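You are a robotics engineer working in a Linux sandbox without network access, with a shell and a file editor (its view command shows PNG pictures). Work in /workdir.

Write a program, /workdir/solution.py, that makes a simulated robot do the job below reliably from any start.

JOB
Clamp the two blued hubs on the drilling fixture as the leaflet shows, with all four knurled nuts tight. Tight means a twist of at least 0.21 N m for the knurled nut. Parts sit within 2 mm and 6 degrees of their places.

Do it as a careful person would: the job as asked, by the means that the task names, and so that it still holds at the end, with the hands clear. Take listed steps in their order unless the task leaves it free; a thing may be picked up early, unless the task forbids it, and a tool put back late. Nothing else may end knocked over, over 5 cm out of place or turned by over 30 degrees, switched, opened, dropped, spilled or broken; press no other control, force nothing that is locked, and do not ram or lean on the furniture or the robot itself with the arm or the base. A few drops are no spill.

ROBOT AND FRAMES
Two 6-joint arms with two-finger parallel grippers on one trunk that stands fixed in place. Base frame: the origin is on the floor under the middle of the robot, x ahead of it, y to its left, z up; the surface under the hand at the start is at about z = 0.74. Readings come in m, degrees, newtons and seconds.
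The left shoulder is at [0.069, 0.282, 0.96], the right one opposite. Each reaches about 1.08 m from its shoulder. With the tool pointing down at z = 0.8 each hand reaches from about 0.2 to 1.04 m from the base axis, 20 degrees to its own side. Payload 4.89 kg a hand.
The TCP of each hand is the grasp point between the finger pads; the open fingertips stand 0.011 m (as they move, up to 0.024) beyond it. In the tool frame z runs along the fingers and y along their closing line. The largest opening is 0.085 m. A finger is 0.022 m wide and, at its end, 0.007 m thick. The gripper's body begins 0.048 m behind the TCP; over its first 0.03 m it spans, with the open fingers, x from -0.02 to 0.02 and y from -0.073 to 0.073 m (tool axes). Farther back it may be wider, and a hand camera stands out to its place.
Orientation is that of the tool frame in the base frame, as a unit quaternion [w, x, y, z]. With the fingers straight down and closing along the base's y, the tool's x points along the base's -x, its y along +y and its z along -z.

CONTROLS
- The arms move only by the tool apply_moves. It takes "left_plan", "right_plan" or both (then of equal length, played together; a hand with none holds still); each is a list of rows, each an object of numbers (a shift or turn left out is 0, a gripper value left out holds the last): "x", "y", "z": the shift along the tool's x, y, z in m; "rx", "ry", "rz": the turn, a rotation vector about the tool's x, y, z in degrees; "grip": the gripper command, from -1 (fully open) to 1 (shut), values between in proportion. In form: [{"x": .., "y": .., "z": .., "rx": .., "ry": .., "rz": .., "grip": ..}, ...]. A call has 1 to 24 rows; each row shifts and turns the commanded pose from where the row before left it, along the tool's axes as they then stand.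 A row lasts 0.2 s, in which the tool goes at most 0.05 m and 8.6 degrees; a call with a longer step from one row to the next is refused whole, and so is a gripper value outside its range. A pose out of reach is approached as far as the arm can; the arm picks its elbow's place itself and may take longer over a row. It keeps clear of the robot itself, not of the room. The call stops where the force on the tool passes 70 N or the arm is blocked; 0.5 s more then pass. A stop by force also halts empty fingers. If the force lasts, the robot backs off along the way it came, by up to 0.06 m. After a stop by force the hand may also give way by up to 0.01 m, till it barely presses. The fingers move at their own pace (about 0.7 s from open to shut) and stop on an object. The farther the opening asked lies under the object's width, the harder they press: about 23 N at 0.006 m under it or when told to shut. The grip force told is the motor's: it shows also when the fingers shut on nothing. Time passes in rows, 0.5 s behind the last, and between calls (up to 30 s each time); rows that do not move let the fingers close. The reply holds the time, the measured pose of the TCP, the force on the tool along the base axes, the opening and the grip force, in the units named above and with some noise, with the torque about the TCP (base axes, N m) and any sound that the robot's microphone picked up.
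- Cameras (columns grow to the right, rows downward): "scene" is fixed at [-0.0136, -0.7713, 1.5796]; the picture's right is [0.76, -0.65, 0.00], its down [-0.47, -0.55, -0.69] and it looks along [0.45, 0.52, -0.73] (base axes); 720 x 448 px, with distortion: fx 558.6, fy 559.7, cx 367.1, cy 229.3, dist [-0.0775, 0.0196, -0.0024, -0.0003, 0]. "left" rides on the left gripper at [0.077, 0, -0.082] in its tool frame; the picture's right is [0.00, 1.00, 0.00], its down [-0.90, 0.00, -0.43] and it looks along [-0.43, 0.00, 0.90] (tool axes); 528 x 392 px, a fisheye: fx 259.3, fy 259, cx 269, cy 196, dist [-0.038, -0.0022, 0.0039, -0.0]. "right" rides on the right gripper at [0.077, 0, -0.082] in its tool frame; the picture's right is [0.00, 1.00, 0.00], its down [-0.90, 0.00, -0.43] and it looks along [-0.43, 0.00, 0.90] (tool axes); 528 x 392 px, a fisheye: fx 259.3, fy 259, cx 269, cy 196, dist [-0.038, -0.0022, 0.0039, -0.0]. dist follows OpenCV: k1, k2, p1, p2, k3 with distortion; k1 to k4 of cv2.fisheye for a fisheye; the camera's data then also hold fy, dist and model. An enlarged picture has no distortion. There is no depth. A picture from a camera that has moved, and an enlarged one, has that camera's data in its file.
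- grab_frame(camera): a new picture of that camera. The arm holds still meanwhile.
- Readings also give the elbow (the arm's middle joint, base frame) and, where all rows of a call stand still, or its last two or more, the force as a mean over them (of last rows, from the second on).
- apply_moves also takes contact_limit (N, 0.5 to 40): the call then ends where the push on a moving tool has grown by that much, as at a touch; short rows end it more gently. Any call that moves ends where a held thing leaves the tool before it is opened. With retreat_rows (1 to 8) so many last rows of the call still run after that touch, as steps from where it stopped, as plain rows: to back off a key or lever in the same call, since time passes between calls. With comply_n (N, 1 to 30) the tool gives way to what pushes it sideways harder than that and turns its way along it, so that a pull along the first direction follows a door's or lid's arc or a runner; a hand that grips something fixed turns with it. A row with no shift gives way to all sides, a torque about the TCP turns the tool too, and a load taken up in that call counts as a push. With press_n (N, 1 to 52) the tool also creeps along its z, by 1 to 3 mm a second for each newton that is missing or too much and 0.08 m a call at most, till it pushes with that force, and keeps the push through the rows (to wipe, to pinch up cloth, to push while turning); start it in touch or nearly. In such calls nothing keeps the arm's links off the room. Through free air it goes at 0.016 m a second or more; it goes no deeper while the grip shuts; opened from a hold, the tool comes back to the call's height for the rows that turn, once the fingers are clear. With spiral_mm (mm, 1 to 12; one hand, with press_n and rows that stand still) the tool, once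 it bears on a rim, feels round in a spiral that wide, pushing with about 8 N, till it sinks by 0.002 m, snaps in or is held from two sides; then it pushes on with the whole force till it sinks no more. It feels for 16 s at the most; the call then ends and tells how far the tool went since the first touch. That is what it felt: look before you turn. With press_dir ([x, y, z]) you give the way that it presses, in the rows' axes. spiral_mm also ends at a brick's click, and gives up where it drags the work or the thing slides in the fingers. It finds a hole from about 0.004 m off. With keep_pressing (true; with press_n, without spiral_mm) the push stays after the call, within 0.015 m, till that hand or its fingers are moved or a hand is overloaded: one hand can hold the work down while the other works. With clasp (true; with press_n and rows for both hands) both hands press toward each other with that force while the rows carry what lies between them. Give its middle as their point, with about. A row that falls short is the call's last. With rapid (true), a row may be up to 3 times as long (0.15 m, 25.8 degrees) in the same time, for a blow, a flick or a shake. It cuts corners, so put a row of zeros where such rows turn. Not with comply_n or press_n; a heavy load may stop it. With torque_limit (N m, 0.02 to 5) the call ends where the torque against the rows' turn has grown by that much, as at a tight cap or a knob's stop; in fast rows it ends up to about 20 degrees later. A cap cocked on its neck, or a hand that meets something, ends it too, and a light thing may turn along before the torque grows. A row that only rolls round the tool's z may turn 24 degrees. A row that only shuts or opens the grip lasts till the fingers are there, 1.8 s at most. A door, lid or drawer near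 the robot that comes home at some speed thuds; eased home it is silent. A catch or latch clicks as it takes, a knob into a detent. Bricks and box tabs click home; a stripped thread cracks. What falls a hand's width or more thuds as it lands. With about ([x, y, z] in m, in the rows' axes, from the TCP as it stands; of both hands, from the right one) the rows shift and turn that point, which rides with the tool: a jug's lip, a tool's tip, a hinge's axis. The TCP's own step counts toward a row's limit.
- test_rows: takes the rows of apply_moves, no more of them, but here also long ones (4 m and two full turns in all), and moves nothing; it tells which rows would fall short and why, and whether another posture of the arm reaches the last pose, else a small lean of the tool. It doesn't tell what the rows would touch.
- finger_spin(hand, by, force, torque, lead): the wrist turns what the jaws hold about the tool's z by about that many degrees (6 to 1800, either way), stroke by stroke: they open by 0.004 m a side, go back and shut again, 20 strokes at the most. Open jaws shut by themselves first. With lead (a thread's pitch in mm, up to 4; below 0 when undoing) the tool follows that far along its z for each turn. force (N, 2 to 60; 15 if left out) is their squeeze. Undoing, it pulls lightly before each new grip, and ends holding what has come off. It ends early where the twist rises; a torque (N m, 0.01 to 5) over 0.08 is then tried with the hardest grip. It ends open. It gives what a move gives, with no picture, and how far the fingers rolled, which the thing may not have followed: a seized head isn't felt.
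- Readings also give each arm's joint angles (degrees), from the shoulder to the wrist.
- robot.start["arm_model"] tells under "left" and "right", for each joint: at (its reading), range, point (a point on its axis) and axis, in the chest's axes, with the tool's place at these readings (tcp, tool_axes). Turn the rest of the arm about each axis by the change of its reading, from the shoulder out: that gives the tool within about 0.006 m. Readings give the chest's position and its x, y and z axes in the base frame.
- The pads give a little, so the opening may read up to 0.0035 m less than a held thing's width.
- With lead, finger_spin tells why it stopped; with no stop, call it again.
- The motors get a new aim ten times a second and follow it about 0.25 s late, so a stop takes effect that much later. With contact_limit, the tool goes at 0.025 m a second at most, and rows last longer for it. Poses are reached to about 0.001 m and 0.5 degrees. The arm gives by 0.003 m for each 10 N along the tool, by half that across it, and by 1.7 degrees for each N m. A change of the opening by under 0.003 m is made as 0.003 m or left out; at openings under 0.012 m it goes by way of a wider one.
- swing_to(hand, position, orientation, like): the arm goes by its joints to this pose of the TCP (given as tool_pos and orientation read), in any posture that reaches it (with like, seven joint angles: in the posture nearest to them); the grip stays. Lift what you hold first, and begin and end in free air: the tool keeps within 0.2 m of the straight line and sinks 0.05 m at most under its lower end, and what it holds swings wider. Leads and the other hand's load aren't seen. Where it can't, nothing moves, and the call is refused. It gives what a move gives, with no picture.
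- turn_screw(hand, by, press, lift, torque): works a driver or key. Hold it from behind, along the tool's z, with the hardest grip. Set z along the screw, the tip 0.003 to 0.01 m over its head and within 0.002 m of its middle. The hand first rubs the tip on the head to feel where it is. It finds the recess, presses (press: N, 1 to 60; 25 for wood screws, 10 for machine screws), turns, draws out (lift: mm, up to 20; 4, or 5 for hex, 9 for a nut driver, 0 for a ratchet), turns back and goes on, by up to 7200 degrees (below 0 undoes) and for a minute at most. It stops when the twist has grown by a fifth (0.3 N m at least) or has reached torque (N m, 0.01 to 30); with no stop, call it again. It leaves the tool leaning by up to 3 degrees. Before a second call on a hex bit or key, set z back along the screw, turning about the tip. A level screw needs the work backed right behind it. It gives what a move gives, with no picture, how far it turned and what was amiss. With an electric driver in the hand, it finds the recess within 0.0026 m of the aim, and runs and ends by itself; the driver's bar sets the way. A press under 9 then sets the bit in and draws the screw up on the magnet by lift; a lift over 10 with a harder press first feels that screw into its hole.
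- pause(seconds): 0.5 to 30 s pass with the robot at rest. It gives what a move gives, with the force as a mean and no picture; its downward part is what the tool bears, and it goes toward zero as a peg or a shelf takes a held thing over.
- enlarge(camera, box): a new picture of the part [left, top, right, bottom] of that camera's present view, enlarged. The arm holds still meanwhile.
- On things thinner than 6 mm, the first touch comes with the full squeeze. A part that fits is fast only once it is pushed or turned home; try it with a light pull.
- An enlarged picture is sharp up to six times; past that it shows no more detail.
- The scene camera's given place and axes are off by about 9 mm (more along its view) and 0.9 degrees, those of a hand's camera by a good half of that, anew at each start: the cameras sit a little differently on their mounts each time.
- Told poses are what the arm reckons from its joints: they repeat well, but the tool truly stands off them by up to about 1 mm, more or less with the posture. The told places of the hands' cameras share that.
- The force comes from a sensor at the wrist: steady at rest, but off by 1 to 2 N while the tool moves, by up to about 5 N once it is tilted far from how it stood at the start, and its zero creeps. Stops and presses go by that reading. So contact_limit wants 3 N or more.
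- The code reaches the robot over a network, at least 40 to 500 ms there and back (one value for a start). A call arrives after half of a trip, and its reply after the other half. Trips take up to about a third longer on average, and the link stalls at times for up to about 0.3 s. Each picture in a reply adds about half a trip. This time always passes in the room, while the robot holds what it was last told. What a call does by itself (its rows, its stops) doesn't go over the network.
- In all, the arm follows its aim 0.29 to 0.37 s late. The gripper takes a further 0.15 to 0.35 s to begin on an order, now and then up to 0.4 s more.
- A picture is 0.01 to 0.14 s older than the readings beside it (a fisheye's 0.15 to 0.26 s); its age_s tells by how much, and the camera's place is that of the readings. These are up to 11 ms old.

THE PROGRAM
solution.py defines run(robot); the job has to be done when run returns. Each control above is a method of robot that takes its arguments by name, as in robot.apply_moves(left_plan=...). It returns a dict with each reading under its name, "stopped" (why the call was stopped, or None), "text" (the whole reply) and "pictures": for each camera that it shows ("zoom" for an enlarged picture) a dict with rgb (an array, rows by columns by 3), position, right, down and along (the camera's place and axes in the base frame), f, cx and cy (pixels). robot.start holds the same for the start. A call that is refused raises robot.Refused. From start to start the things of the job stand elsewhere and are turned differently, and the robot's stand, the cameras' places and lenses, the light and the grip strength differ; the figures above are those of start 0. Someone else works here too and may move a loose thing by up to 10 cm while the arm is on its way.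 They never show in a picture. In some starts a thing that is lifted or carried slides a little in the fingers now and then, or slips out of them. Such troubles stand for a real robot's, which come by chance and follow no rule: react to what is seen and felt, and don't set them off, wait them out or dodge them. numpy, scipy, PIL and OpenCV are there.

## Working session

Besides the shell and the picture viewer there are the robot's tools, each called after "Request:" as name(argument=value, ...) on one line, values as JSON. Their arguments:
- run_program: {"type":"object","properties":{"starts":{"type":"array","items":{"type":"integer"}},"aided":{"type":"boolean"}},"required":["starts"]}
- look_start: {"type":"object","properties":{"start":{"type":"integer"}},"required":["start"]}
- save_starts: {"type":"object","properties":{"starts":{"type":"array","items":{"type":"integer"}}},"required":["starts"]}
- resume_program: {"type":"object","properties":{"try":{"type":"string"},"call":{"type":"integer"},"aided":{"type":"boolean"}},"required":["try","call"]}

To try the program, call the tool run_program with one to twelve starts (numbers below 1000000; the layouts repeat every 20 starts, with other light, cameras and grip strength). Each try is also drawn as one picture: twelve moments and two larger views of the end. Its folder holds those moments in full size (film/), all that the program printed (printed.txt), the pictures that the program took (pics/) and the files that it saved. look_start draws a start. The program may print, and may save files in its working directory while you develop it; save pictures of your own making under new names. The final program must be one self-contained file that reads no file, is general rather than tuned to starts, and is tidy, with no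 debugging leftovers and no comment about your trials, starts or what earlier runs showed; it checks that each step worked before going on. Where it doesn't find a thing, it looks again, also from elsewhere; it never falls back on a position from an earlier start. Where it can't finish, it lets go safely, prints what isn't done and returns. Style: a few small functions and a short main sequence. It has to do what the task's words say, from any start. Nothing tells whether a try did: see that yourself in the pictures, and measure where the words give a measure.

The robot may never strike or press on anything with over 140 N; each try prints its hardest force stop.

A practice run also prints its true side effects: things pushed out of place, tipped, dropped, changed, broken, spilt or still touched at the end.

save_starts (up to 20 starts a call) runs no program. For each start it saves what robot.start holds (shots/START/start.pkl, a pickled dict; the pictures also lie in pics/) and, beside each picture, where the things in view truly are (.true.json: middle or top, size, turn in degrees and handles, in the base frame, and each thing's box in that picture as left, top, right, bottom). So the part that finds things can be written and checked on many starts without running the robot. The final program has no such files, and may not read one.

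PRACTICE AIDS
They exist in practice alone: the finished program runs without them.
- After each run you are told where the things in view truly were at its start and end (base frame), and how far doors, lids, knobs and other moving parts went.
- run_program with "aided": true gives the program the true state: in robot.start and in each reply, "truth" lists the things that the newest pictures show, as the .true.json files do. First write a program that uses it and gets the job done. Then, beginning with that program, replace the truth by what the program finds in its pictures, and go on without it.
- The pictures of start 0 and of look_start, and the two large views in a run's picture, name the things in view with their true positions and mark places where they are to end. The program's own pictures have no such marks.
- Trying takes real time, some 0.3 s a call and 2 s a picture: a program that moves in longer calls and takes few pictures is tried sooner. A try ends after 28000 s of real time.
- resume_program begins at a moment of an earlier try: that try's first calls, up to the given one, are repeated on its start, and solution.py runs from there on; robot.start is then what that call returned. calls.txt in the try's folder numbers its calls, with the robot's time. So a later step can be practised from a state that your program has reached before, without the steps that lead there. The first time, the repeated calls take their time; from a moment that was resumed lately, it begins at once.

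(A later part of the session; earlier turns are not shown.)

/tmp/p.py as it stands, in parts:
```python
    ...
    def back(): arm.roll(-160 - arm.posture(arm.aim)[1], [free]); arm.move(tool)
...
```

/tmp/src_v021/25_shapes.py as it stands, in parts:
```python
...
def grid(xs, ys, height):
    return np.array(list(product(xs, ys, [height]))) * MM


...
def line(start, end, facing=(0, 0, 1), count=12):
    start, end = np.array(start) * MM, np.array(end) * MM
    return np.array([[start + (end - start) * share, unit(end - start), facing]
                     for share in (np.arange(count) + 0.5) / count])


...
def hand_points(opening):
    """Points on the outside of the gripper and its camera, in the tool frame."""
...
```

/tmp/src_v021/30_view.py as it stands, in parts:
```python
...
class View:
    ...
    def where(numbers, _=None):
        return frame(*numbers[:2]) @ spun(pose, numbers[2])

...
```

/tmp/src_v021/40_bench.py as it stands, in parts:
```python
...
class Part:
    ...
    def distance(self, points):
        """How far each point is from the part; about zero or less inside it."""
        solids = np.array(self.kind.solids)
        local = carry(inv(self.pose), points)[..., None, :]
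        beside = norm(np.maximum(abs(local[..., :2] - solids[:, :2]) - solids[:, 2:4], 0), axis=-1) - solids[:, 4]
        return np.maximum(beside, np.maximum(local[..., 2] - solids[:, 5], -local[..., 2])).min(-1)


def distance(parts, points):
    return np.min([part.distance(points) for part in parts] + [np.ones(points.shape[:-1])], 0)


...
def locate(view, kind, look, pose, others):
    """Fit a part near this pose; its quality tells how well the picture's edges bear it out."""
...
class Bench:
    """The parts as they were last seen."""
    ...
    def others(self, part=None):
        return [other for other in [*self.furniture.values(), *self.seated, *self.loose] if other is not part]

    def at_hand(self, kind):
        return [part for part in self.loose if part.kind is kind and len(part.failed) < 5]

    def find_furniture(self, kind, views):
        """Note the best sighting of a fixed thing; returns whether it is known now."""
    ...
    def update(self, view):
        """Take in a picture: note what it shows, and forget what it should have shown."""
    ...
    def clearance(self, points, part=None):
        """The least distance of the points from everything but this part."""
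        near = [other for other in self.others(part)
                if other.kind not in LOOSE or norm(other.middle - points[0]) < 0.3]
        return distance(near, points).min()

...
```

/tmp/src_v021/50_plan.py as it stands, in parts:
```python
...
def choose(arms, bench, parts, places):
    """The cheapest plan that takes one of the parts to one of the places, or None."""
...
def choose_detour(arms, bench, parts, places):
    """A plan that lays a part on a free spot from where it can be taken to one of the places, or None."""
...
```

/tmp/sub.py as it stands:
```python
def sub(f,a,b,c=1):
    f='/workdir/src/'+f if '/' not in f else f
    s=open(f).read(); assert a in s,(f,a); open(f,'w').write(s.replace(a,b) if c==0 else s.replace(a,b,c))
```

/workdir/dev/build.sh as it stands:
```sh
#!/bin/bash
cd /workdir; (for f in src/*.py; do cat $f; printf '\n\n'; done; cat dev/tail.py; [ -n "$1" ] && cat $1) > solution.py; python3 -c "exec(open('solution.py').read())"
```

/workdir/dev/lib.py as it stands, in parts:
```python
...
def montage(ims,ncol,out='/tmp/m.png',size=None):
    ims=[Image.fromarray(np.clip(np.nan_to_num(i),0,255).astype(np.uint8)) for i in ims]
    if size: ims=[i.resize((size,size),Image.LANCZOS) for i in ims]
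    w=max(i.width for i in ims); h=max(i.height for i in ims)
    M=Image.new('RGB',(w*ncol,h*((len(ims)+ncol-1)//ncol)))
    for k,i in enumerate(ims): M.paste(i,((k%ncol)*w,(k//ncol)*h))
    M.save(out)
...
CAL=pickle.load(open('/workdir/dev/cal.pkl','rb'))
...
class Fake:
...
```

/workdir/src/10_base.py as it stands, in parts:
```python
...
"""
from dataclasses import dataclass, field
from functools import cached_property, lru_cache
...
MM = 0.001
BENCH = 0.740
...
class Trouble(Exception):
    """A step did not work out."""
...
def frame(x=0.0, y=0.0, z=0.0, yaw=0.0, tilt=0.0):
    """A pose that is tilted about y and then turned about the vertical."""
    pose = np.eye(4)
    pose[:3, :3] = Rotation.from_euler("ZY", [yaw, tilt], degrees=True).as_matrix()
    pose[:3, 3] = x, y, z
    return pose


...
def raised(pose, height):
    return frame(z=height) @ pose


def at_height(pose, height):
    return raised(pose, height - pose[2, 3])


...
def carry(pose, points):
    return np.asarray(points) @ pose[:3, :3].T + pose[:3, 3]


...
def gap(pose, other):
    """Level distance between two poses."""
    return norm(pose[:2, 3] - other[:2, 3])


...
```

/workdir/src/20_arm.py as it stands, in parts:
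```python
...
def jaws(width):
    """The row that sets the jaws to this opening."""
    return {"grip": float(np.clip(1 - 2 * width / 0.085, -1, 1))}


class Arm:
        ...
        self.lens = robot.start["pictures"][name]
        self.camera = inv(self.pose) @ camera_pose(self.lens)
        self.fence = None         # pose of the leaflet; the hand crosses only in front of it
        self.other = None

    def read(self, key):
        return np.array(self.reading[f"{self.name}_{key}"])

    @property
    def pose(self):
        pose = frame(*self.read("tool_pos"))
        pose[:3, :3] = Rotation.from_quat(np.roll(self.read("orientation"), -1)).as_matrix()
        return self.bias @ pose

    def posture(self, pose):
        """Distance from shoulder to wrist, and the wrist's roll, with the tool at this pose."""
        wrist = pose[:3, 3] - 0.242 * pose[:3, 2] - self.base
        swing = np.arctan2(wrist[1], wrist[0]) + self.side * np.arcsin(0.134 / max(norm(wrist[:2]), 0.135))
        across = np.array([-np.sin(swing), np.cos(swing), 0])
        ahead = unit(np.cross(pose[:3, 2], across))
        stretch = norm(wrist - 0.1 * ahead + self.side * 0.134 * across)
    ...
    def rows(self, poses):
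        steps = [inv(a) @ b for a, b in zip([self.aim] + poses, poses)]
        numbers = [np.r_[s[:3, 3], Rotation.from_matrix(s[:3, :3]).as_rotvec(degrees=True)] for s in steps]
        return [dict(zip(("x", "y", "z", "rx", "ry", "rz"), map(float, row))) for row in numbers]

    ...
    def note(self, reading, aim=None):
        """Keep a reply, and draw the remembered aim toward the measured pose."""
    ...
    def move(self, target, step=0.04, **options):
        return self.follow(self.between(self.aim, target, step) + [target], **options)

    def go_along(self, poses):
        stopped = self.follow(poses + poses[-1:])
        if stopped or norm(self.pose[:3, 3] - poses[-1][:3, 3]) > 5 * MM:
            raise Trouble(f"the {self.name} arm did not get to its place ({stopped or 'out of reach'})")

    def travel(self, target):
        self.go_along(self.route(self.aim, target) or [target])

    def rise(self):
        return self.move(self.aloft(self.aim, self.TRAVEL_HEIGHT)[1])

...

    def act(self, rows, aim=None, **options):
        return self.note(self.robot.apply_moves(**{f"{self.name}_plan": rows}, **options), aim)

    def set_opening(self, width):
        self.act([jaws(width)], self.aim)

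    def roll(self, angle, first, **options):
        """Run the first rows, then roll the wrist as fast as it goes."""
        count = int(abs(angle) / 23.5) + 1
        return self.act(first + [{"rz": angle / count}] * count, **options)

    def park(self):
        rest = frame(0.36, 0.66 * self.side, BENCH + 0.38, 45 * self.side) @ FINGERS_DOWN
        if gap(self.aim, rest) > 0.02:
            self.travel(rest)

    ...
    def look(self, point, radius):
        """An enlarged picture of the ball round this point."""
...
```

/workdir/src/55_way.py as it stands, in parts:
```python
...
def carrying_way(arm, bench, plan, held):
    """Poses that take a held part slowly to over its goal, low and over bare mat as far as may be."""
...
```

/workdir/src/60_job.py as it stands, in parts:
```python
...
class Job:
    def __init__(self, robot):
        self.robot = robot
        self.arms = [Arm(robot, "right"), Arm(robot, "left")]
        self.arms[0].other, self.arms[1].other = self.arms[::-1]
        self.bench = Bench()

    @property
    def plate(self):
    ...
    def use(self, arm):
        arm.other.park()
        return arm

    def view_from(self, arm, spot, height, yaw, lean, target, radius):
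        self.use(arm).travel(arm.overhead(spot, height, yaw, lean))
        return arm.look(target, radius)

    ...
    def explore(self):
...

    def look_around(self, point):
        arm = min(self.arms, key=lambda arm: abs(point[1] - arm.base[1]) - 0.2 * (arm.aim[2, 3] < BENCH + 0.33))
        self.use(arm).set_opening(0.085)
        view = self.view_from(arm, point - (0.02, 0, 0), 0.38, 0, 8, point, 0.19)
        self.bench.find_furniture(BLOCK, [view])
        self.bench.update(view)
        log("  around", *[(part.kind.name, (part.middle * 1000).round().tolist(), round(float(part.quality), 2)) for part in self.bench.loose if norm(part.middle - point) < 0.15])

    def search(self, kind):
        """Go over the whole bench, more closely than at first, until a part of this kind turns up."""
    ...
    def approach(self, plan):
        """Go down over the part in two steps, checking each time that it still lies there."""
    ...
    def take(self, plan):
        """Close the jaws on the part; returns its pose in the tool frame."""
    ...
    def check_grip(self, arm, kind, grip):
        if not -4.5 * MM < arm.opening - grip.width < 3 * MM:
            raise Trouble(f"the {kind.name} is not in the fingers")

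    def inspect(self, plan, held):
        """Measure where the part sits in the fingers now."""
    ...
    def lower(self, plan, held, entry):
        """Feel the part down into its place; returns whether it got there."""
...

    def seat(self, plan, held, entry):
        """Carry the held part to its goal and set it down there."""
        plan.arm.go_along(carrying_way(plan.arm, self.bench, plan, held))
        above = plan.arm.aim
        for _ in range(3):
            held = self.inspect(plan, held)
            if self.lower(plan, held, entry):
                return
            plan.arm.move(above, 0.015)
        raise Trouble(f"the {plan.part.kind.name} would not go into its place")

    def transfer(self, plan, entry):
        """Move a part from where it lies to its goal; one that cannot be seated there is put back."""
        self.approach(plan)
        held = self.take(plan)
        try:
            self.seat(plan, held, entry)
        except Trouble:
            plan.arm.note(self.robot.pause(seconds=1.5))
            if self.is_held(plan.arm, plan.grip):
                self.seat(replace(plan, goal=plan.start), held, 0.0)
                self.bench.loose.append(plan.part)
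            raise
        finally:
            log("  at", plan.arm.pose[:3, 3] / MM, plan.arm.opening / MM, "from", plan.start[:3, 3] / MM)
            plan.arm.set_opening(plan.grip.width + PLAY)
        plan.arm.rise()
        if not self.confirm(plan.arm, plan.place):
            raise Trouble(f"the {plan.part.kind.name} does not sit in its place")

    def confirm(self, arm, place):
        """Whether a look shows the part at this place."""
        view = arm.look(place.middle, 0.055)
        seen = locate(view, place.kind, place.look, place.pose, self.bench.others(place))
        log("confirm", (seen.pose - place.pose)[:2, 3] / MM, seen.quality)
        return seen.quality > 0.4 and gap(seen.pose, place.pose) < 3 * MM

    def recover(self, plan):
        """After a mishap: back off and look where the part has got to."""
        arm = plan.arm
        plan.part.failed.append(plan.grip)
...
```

```bash
cd /workdir; python3 - <<'E'
exec(open('/tmp/sub.py').read())
J='/workdir/src/60_job.py'
s=open(J).read()
a=s.index('    def seat(self, plan, held, entry):')
s=s[:a]+'''    def seat(self, plan, held, entry):
        """Carry the held part to its goal and set it down there."""
        plan.arm.go_along(carrying_way(plan.arm, self.bench, plan, held))
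        above = plan.arm.aim
        for _ in range(3):
            held = self.inspect(plan, held)
            if self.lower(plan, held, entry):
                return
            plan.arm.move(above, 0.015)
        raise Trouble(f"the {plan.part.kind.name} would not go into its place")

    def transfer(self, plan, entry):
        """Move a part from where it lies to its goal; one that cannot be seated there is put back."""
        arm = plan.arm
        self.approach(plan)
        held = self.take(plan)
        try:
            self.seat(plan, held, entry)
        except Trouble as trouble:
            arm.note(self.robot.pause(seconds=1.5))
            log("  at", arm.pose[:3, 3] / MM, arm.opening / MM, arm.read("grip_force"), "from", plan.start[:3, 3] / MM, trouble)
            if arm.is_holding:
                self.seat(replace(plan, goal=plan.start), held, 0.0)
                self.bench.loose.append(plan.part)
            raise
        arm.set_opening(plan.grip.width + PLAY)
        arm.rise()
        if not self.bench.shows(arm.look(plan.place.middle, 0.055), plan.place):
            raise Trouble(f"the {plan.part.kind.name} does not sit in its place")

    def recover(self, plan, known):
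        """After a mishap, back off and look where the part has got to; returns whether that is its place."""
        arm, kind = plan.arm, plan.part.kind
        plan.part.failed.append(plan.grip)
        arm.let_go(plan.grip.width + PLAY)
        arm.rise()
        point = np.r_[arm.pose[:2, 3], BENCH]
        self.look_around(point)
        if len(self.bench.lying(kind)) >= known:
            return False
        views = self.close_views(point)
        if sum(self.bench.shows(view, plan.place) for view in views) > 1:
            return True
        return False

    # ------------------------------------------------------------ the nuts

    def straddle(self, nut):
        """Put the open jaws of the handier arm round a nut, with the wrist wound back."""
        tool = nut.pose @ NUT.grips[0].tool
        arm = self.use(min(self.arms, key=lambda arm: arm.posture(tool)[0] - 0.15 * (gap(arm.aim, tool) < 0.2)))
        tool = tool @ frame(yaw=WOUND_BACK - arm.posture(tool)[1])
        arm.travel(at_height(tool, arm.TRAVEL_HEIGHT))
        arm.act([NUT_FREE], arm.aim)
        if arm.move(tool, 0.015):
            raise Trouble("the fingers met something at a nut")
        return arm

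    def run_down(self, nut):
        """Spin a nut down its stud by long strokes of the wrist, until it bites."""
        arm = self.straddle(nut)
        for stroke in range(9):
            bites = arm.roll(-2 * WOUND_BACK, [NUT_SHUT, {"z": 1.5 * MM}], torque_limit=0.2)
            last = arm.posture(arm.aim)[1]
            self.check_grip(arm, NUT, NUT.grips[0])
            arm.roll(0 if bites else 2 * WOUND_BACK, [NUT_FREE, {"z": -1.5 * MM}])
            if bites:
                break
        log("rundown", stroke, last, bites and bites[:90], (arm.pose - nut.pose @ NUT.grips[0].tool)[:3, 3] / MM)
        arm.rise()

    def pull_tight(self, nut):
        """Turn a nut in small steps; returns whether the wrist, at rest, came to feel the full twist."""
        arm = self.straddle(nut)
        arm.act([{}, {}])
        zero, twists = arm.read("moment")[2], [0]
        arm.act([NUT_SHUT])
        while twists[-1] < TIGHT and len(twists) < 30:
            arm.act([{"rz": 2}, {}, {}])
            twists.append(arm.read("moment")[2] - zero)
        log("pull", np.array(twists[1:]) * 100, arm.read("grip_force"))
        arm.act([NUT_FREE])
        arm.rise()
        return twists[-1] >= TIGHT and self.bench.shows(arm.look(nut.middle, 0.055), nut)

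    def tighten(self, nut):
        for _ in range(3):
            if self.pull_tight(nut):
                self.tight.append(nut)
                return
            self.run_down(nut)

    # ------------------------------------------------------------ one step of the leaflet

    def next_plan(self, kind, places):
        if not self.bench.at_hand(kind):
            self.search(kind)
        parts = self.bench.at_hand(kind)
        plan = choose(self.arms, self.bench, parts, places) or choose_detour(self.arms, self.bench, parts, places)
        if not plan:
            raise Trouble(f"there is no way to take a {kind.name}")
        return plan

    def install(self, kind, places):
        for _ in range(len(places) + 14):
            plan, known = self.next_plan(kind, places), len(self.bench.lying(kind))
            known = len(self.bench.lying(kind))
            final = plan.place in places
            log("plan", kind.name, plan.arm.name, plan.part.pose[:2, 3], plan.cost, plan.grip.lean, plan.grip.along, plan.goal[:2, 3], final)
            try:
                self.transfer(plan, kind.entry * MM * final)
            except Trouble as trouble:
                log("TROUBLE", trouble)
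                if not self.recover(plan, known):
                    continue
            (self.bench.seated if final else self.bench.loose).append(plan.place)
            if final:
                places.remove(plan.place)
                if kind is NUT:
                    plan.place.pose = raised(plan.place.pose, -THREAD)
                    self.run_down(plan.place)
            if not places:
                return
        raise Trouble(f"{len(places)} of the {kind.name}s could not be put in place")

    def places(self, kind, x, height):
        """A step's places on the plate: this far to either side of each pocket, and facing it."""
        return [Part(kind, self.plate @ frame(along * MM, y * MM, height * MM, 180 * (along > 0)))
                for y in POCKETS for along in sorted({-x, x})]

    def undone(self):
        """What is still to do, in words."""
        counts = {f"{kind.name}(s) to put in place": (4 if x else 2) - len(self.bench.placed(kind)) for kind, x, _ in STEPS}
        counts["nut(s) to tighten"] = 4 - len(self.tight)
        return ", ".join(f"{count} {words}" for words, count in counts.items() if count)

    def withdraw(self):
        for arm in self.arms:
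            with suppress(Trouble, self.robot.Refused):
                arm.let_go(max(arm.opening, min(arm.opening + PLAY * arm.is_holding, 0.085)))
                arm.park()


THREAD = 7.3 * MM     # how far a nut goes down from resting on its stud to biting
TIGHT = 0.27          # N m; the 0.21 asked for, with a margin for the wrist sensor
WOUND_BACK = -160     # the wrist's roll at the beginning of a stroke
NUT_SHUT, NUT_FREE = jaws(21 * MM), jaws(30 * MM + PLAY)
STEPS = ((RING, 0, 13), (HUB, 0, 19), (POST, 87, 14), (STRAP, 58, 56), (WASHER, 58, 68), (NUT, 58, 80.5))


def run(robot):
    job = Job(robot)
    try:
        job.explore()
        for kind, x, height in STEPS:
            job.install(kind, job.places(kind, x, height))
        for nut in job.bench.placed(NUT):
            job.tighten(nut)
    except (Trouble, robot.Refused) as trouble:
        print(f"Stopped: {trouble}.")
    job.withdraw()
    print(f"Not done: {job.undone()}." if job.undone() else "Both hubs are clamped and all four nuts are tight.")
'''
open(J,'w').write(s)
sub(J,'''plan, known = self.next_plan(kind, places), len(self.bench.lying(kind))
''','''plan = self.next_plan(kind, places)
''')
sub(J,'''        self.bench = Bench()
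''','''        self.bench = Bench()
        self.tight = []
''')
sub(J,'''    def look_around(self, point):
        arm = min(self.arms, key=lambda arm: abs(point[1] - arm.base[1]) - 0.2 * (arm.aim[2, 3] < BENCH + 0.33))
        self.use(arm).set_opening(0.085)
        view = self.view_from(arm, point - (0.02, 0, 0), 0.38, 0, 8, point, 0.19)
''','''    def lookout(self, point):
        """The arm that is best placed to look at a point, with its fingers out of the way."""
        arm = min(self.arms, key=lambda arm: abs(point[1] - arm.base[1]) - 0.2 * (arm.aim[2, 3] < BENCH + 0.33))
        self.use(arm).set_opening(0.085)
        return arm

    def close_views(self, point):
        """Three looks at a point from different sides."""
        arm = self.lookout(point)
        ahead = np.degrees(np.arctan2(*(point - arm.base)[1::-1]))
        return [self.view_from(arm, point - 0.08 * frame(yaw=yaw)[:3, 0], 0.3, yaw, 0, point, 0.12)
                for yaw in (ahead - 110, ahead, ahead + 110)]

    def look_around(self, point):
        view = self.view_from(self.lookout(point), point - (0.02, 0, 0), 0.38, 0, 8, point, 0.19)
''')
B='/workdir/src/40_bench.py'
sub(B,'''    def at_hand(self, kind):
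        return [part for part in self.loose if part.kind is kind and len(part.failed) < 5]
''','''    def placed(self, kind):
        return [part for part in self.seated if part.kind is kind]

    def lying(self, kind):
        return [part for part in self.loose if part.kind is kind]

    def at_hand(self, kind):
        return [part for part in self.lying(kind) if len(part.failed) < 5]

    def shows(self, view, part):
        """Whether the picture shows the part in this pose."""
        seen = locate(view, part.kind, part.look, part.pose, self.others(part))
        log("confirm", (seen.pose - part.pose)[:2, 3] / MM, seen.quality)
        return seen.quality > 0.4 and gap(seen.pose, part.pose) < 3 * MM
''')
A='/workdir/src/20_arm.py'
sub(A,'''    def act(self, rows''','''    @property
    def is_holding(self):
        return self.read("grip_force") > 8

    def act(self, rows''')
sub(A,'''    def roll(self, angle''','''    def let_go(self, width):
        """Open the jaws; what they hold is first lowered until it rests on something."""
        if self.is_holding:
            self.move(at_height(self.aim, BENCH + 0.02), 5 * MM, contact_limit=8)
        self.set_opening(width)

    def roll(self, angle''')
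sub('/workdir/src/10_base.py','from dataclasses import dataclass, field','from contextlib import suppress\nfrom dataclasses import dataclass, field, replace')
E
cat /tmp/dry.py; cat dev/data.py
```

```text
exec(open('/workdir/dev/lib.py').read())
Arm.can_reach=lambda *a: True
for n in map(int,sys.argv[1:]):
    t0=time.time()
    J=Job(Fake(n)); B=J.bench; B.furniture[PLATE]=Part(PLATE,CAL[n,'right'][0])
    V=[v for s,v in views(n) if s['tag']=='survey']; A=[v for s,v in views(n)]
    B.find_furniture(BLOCK,V),B.find_furniture(LEAFLET,A[:1]+V); B.overviews=V
    for v in V: B.update(v)
    out=[]
    for kind,x,h in STEPS:
        places=J.places(kind,x,h)
        while places and B.at_hand(kind):
            parts=B.at_hand(kind)
            plan=choose(J.arms,B,parts,places) or choose_detour(J.arms,B,parts,places)
            if not plan: out.append(f'NOWAY {kind.name} {[p.pose[:2,3].round(3).tolist() for p in parts]}'); B.seated+=places; break
            B.loose.remove(plan.part); final=plan.place in places
            (B.seated if final else B.loose).append(plan.place)
            if final: places.remove(plan.place)
            plan.arm.aim=plan.goal@plan.grip.tool
            if not final or plan.cost>14: out.append(f"{'' if final else 'DETOUR '}{kind.name} {plan.arm.name[0]} c{plan.cost:.0f} l{plan.grip.lean} w{plan.grip.width*1e3:.0f} {plan.part.pose[:2,3].round(2)}")
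    print(n,LEAFLET in B.furniture,round(time.time()-t0),*out,sep=' | ',flush=True)
import pickle, json, glob, numpy as np
def shots(n):
    f=glob.glob(f'/workdir/runs/01[0-2]_start{n}/shots.pkl')[0]
    return pickle.load(open(f,'rb'))
def truth(n):
    T={}
    for cam in ('scene','right','left'):
        for t in json.load(open(f'/workdir/shots/{n}/pics/000_{cam}.true.json'))['things']:
            T[(t['name'],tuple(t['centre']))]=t
    return list(T.values())
```

```bash
cd /workdir; cat > /tmp/dry.py <<'E'
exec(open('/workdir/dev/lib.py').read())
Arm.can_follow=lambda *a: True
def log(*a): pass
ims=[]
for n in map(int,sys.argv[1:]):
    t0=time.time()
    J=Job(Fake(n)); B=J.bench; B.furniture[PLATE]=Part(PLATE,CAL[n,'right'][0])
    V=[v for s,v in views(n) if s['tag']=='survey']; A=[v for s,v in views(n)]
    B.find_furniture(BLOCK,V),B.find_furniture(LEAFLET,A[:1]+V)
    if LEAFLET in B.furniture:
        for a in J.arms: a.fence=B.furniture[LEAFLET].pose
    for v in V: B.update(v)
    G=grid(np.arange(1000,200,-2),np.arange(600,-600,-2),742); im=np.repeat(np.where(distance(B.others(),G)<=0,90,255).reshape(400,600,1),3,2).astype(np.uint8)
    px=lambda p:(int((0.6-p[1])*500),int((1-p[0])*500))
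    out=[]; tw=0; rows=0; ms=0; mt=0; mc=1; mr=0
    for kind,x,h in STEPS:
        places=J.places(kind,x,h)
        while places and B.at_hand(kind):
            parts=B.at_hand(kind)
            plan=choose(J.arms,B,parts,places) or choose_detour(J.arms,B,parts,places)
            if not plan: out.append(f'NOWAY {kind.name} {[p.pose[:2,3].round(3).tolist() for p in parts]}'); B.seated+=places; break
            B.loose.remove(plan.part); final=plan.place in places
            arm=plan.arm; arm.aim=plan.start@plan.grip.tool; held=inv(plan.grip.tool); t1=time.time()
            W=carrying_way(arm,B,plan,held); tw+=time.time()-t1; rows+=len(W)
            R=np.array([list(r.values()) for r in arm.rows(W)]); ms=max(ms,norm(R[:,:3],axis=1).max()); mt=max(mt,norm(R[:,3:],axis=1).max())
            mr=max(mr,max(abs(arm.posture(p)[1]) for p in W))
            for p in W[4:]: mc=min(mc,B.clearance(carry(p,hand_points(plan.grip.width))))
            for a,b in zip(W,W[1:]):
                z=((b@held)[2,3]-BENCH); cv2.line(im,px((a@held)[:2,3]),px((b@held)[:2,3]),(0,160,0) if z<.04 else (255,150,0) if z<.08 else (255,0,0),1)
            (B.seated if final else B.loose).append(plan.place)
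            if final: places.remove(plan.place)
            plan.arm.aim=plan.goal@plan.grip.tool
            if not final or plan.cost>24: out.append(f"{'' if final else 'DETOUR '}{kind.name} {plan.arm.name[0]} c{plan.cost:.0f} l{plan.grip.lean} w{plan.grip.width*1e3:.0f} {plan.part.pose[:2,3].round(2)}")
    ims.append(im)
    print(n,LEAFLET in B.furniture,round(time.time()-t0),f'way {tw:.0f}s rows {rows} step {ms:.3f} turn {mt:.1f} clear {mc:.3f} roll {mr:.0f}',*out,sep=' | ',flush=True)
montage(ims,2)
E
python3 /tmp/dry.py 0 4 10 18
```

```text
0 | True | 19 | way 3s rows 459 step 0.025 turn 5.4 clear 0.013 roll 122 | DETOUR strap r c19 l0 w76 [ 0.58 -0.26]
4 | True | 16 | way 2s rows 496 step 0.025 turn 7.7 clear 0.014 roll 139
10 | True | 16 | way 3s rows 428 step 0.025 turn 7.6 clear 0.012 roll 146 | strap r c25 l30 w25 [ 0.29 -0.42]
18 | True | 17 | way 2s rows 450 step 0.025 turn 7.9 clear 0.012 roll 78
```

View /tmp/m.png

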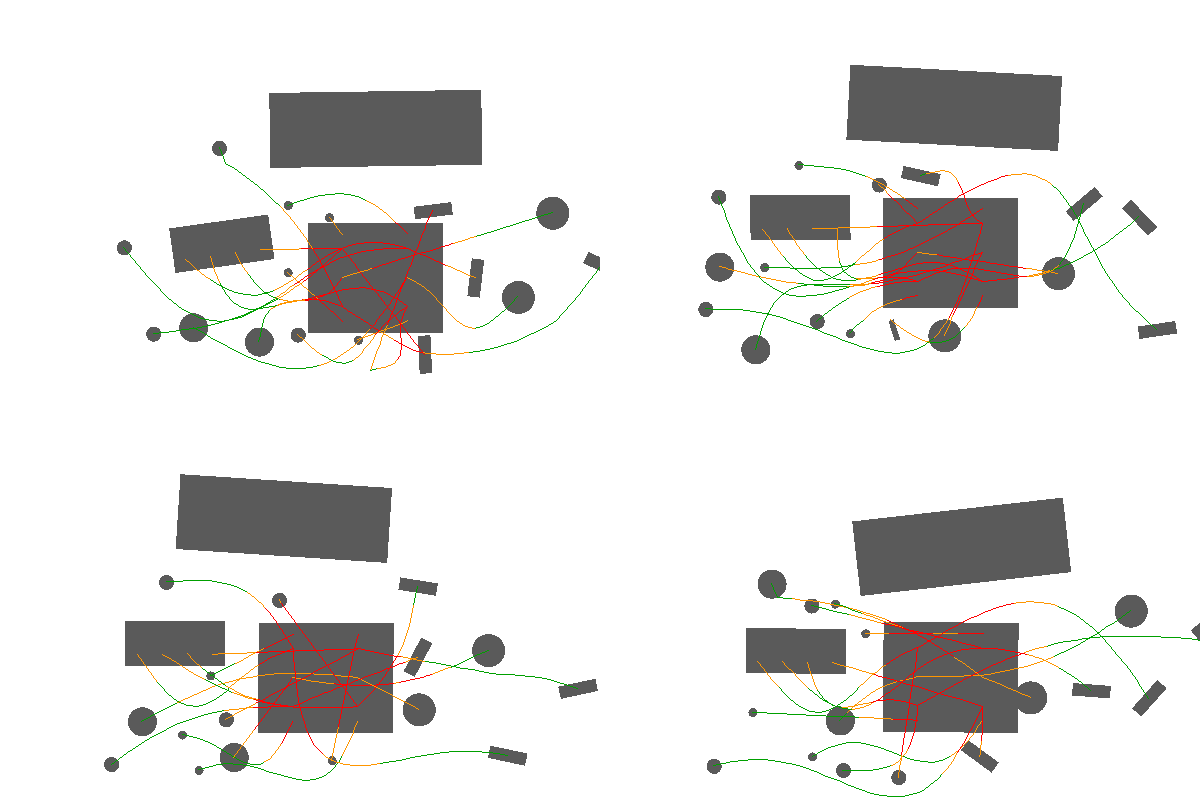

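```bash
cd /workdir; dev/build.sh; cat > dev/sum.sh <<'E'
#!/bin/bash
# brief log: troubles, spirals, pulls
for d in /workdir/runs/$1*; do echo "== $(basename $d) $(grep -c spiral $d/log.txt) spirals, rundown $(grep rundown $d/log.txt | awk '{printf "%s/%d ",$4,$5}') pulls $(grep pull $d/log.txt | sed -e 's/.*\[//' -e 's/\].*//' | awk '{printf "%d:%d ",NF,$NF}') $(tail -1 $d/log.txt | awk '{printf "t=%s real=%d MB=%d",$1,$4,$8}') $(grep explored $d/log.txt | cut -d' ' -f4-) $(tail -1 $d/printed.txt | cut -c1-90)"; grep -E -B${2:-0} 'TROUBLE|  at |Traceback|False$|no leaflet|hunt' $d/log.txt | grep -v '^--' | sed -e "s/{'stopped': 'stopped in row 2.*'the .* tool went since the first touch'://" -e "s/, 'pictures': {}}//" -e 's/; the commanded pose is now the measured one//' -e 's/the [a-z]* arm did not get to its place//' | cut -c1-${3:-170}; done
E
```

```text
(no output)
```

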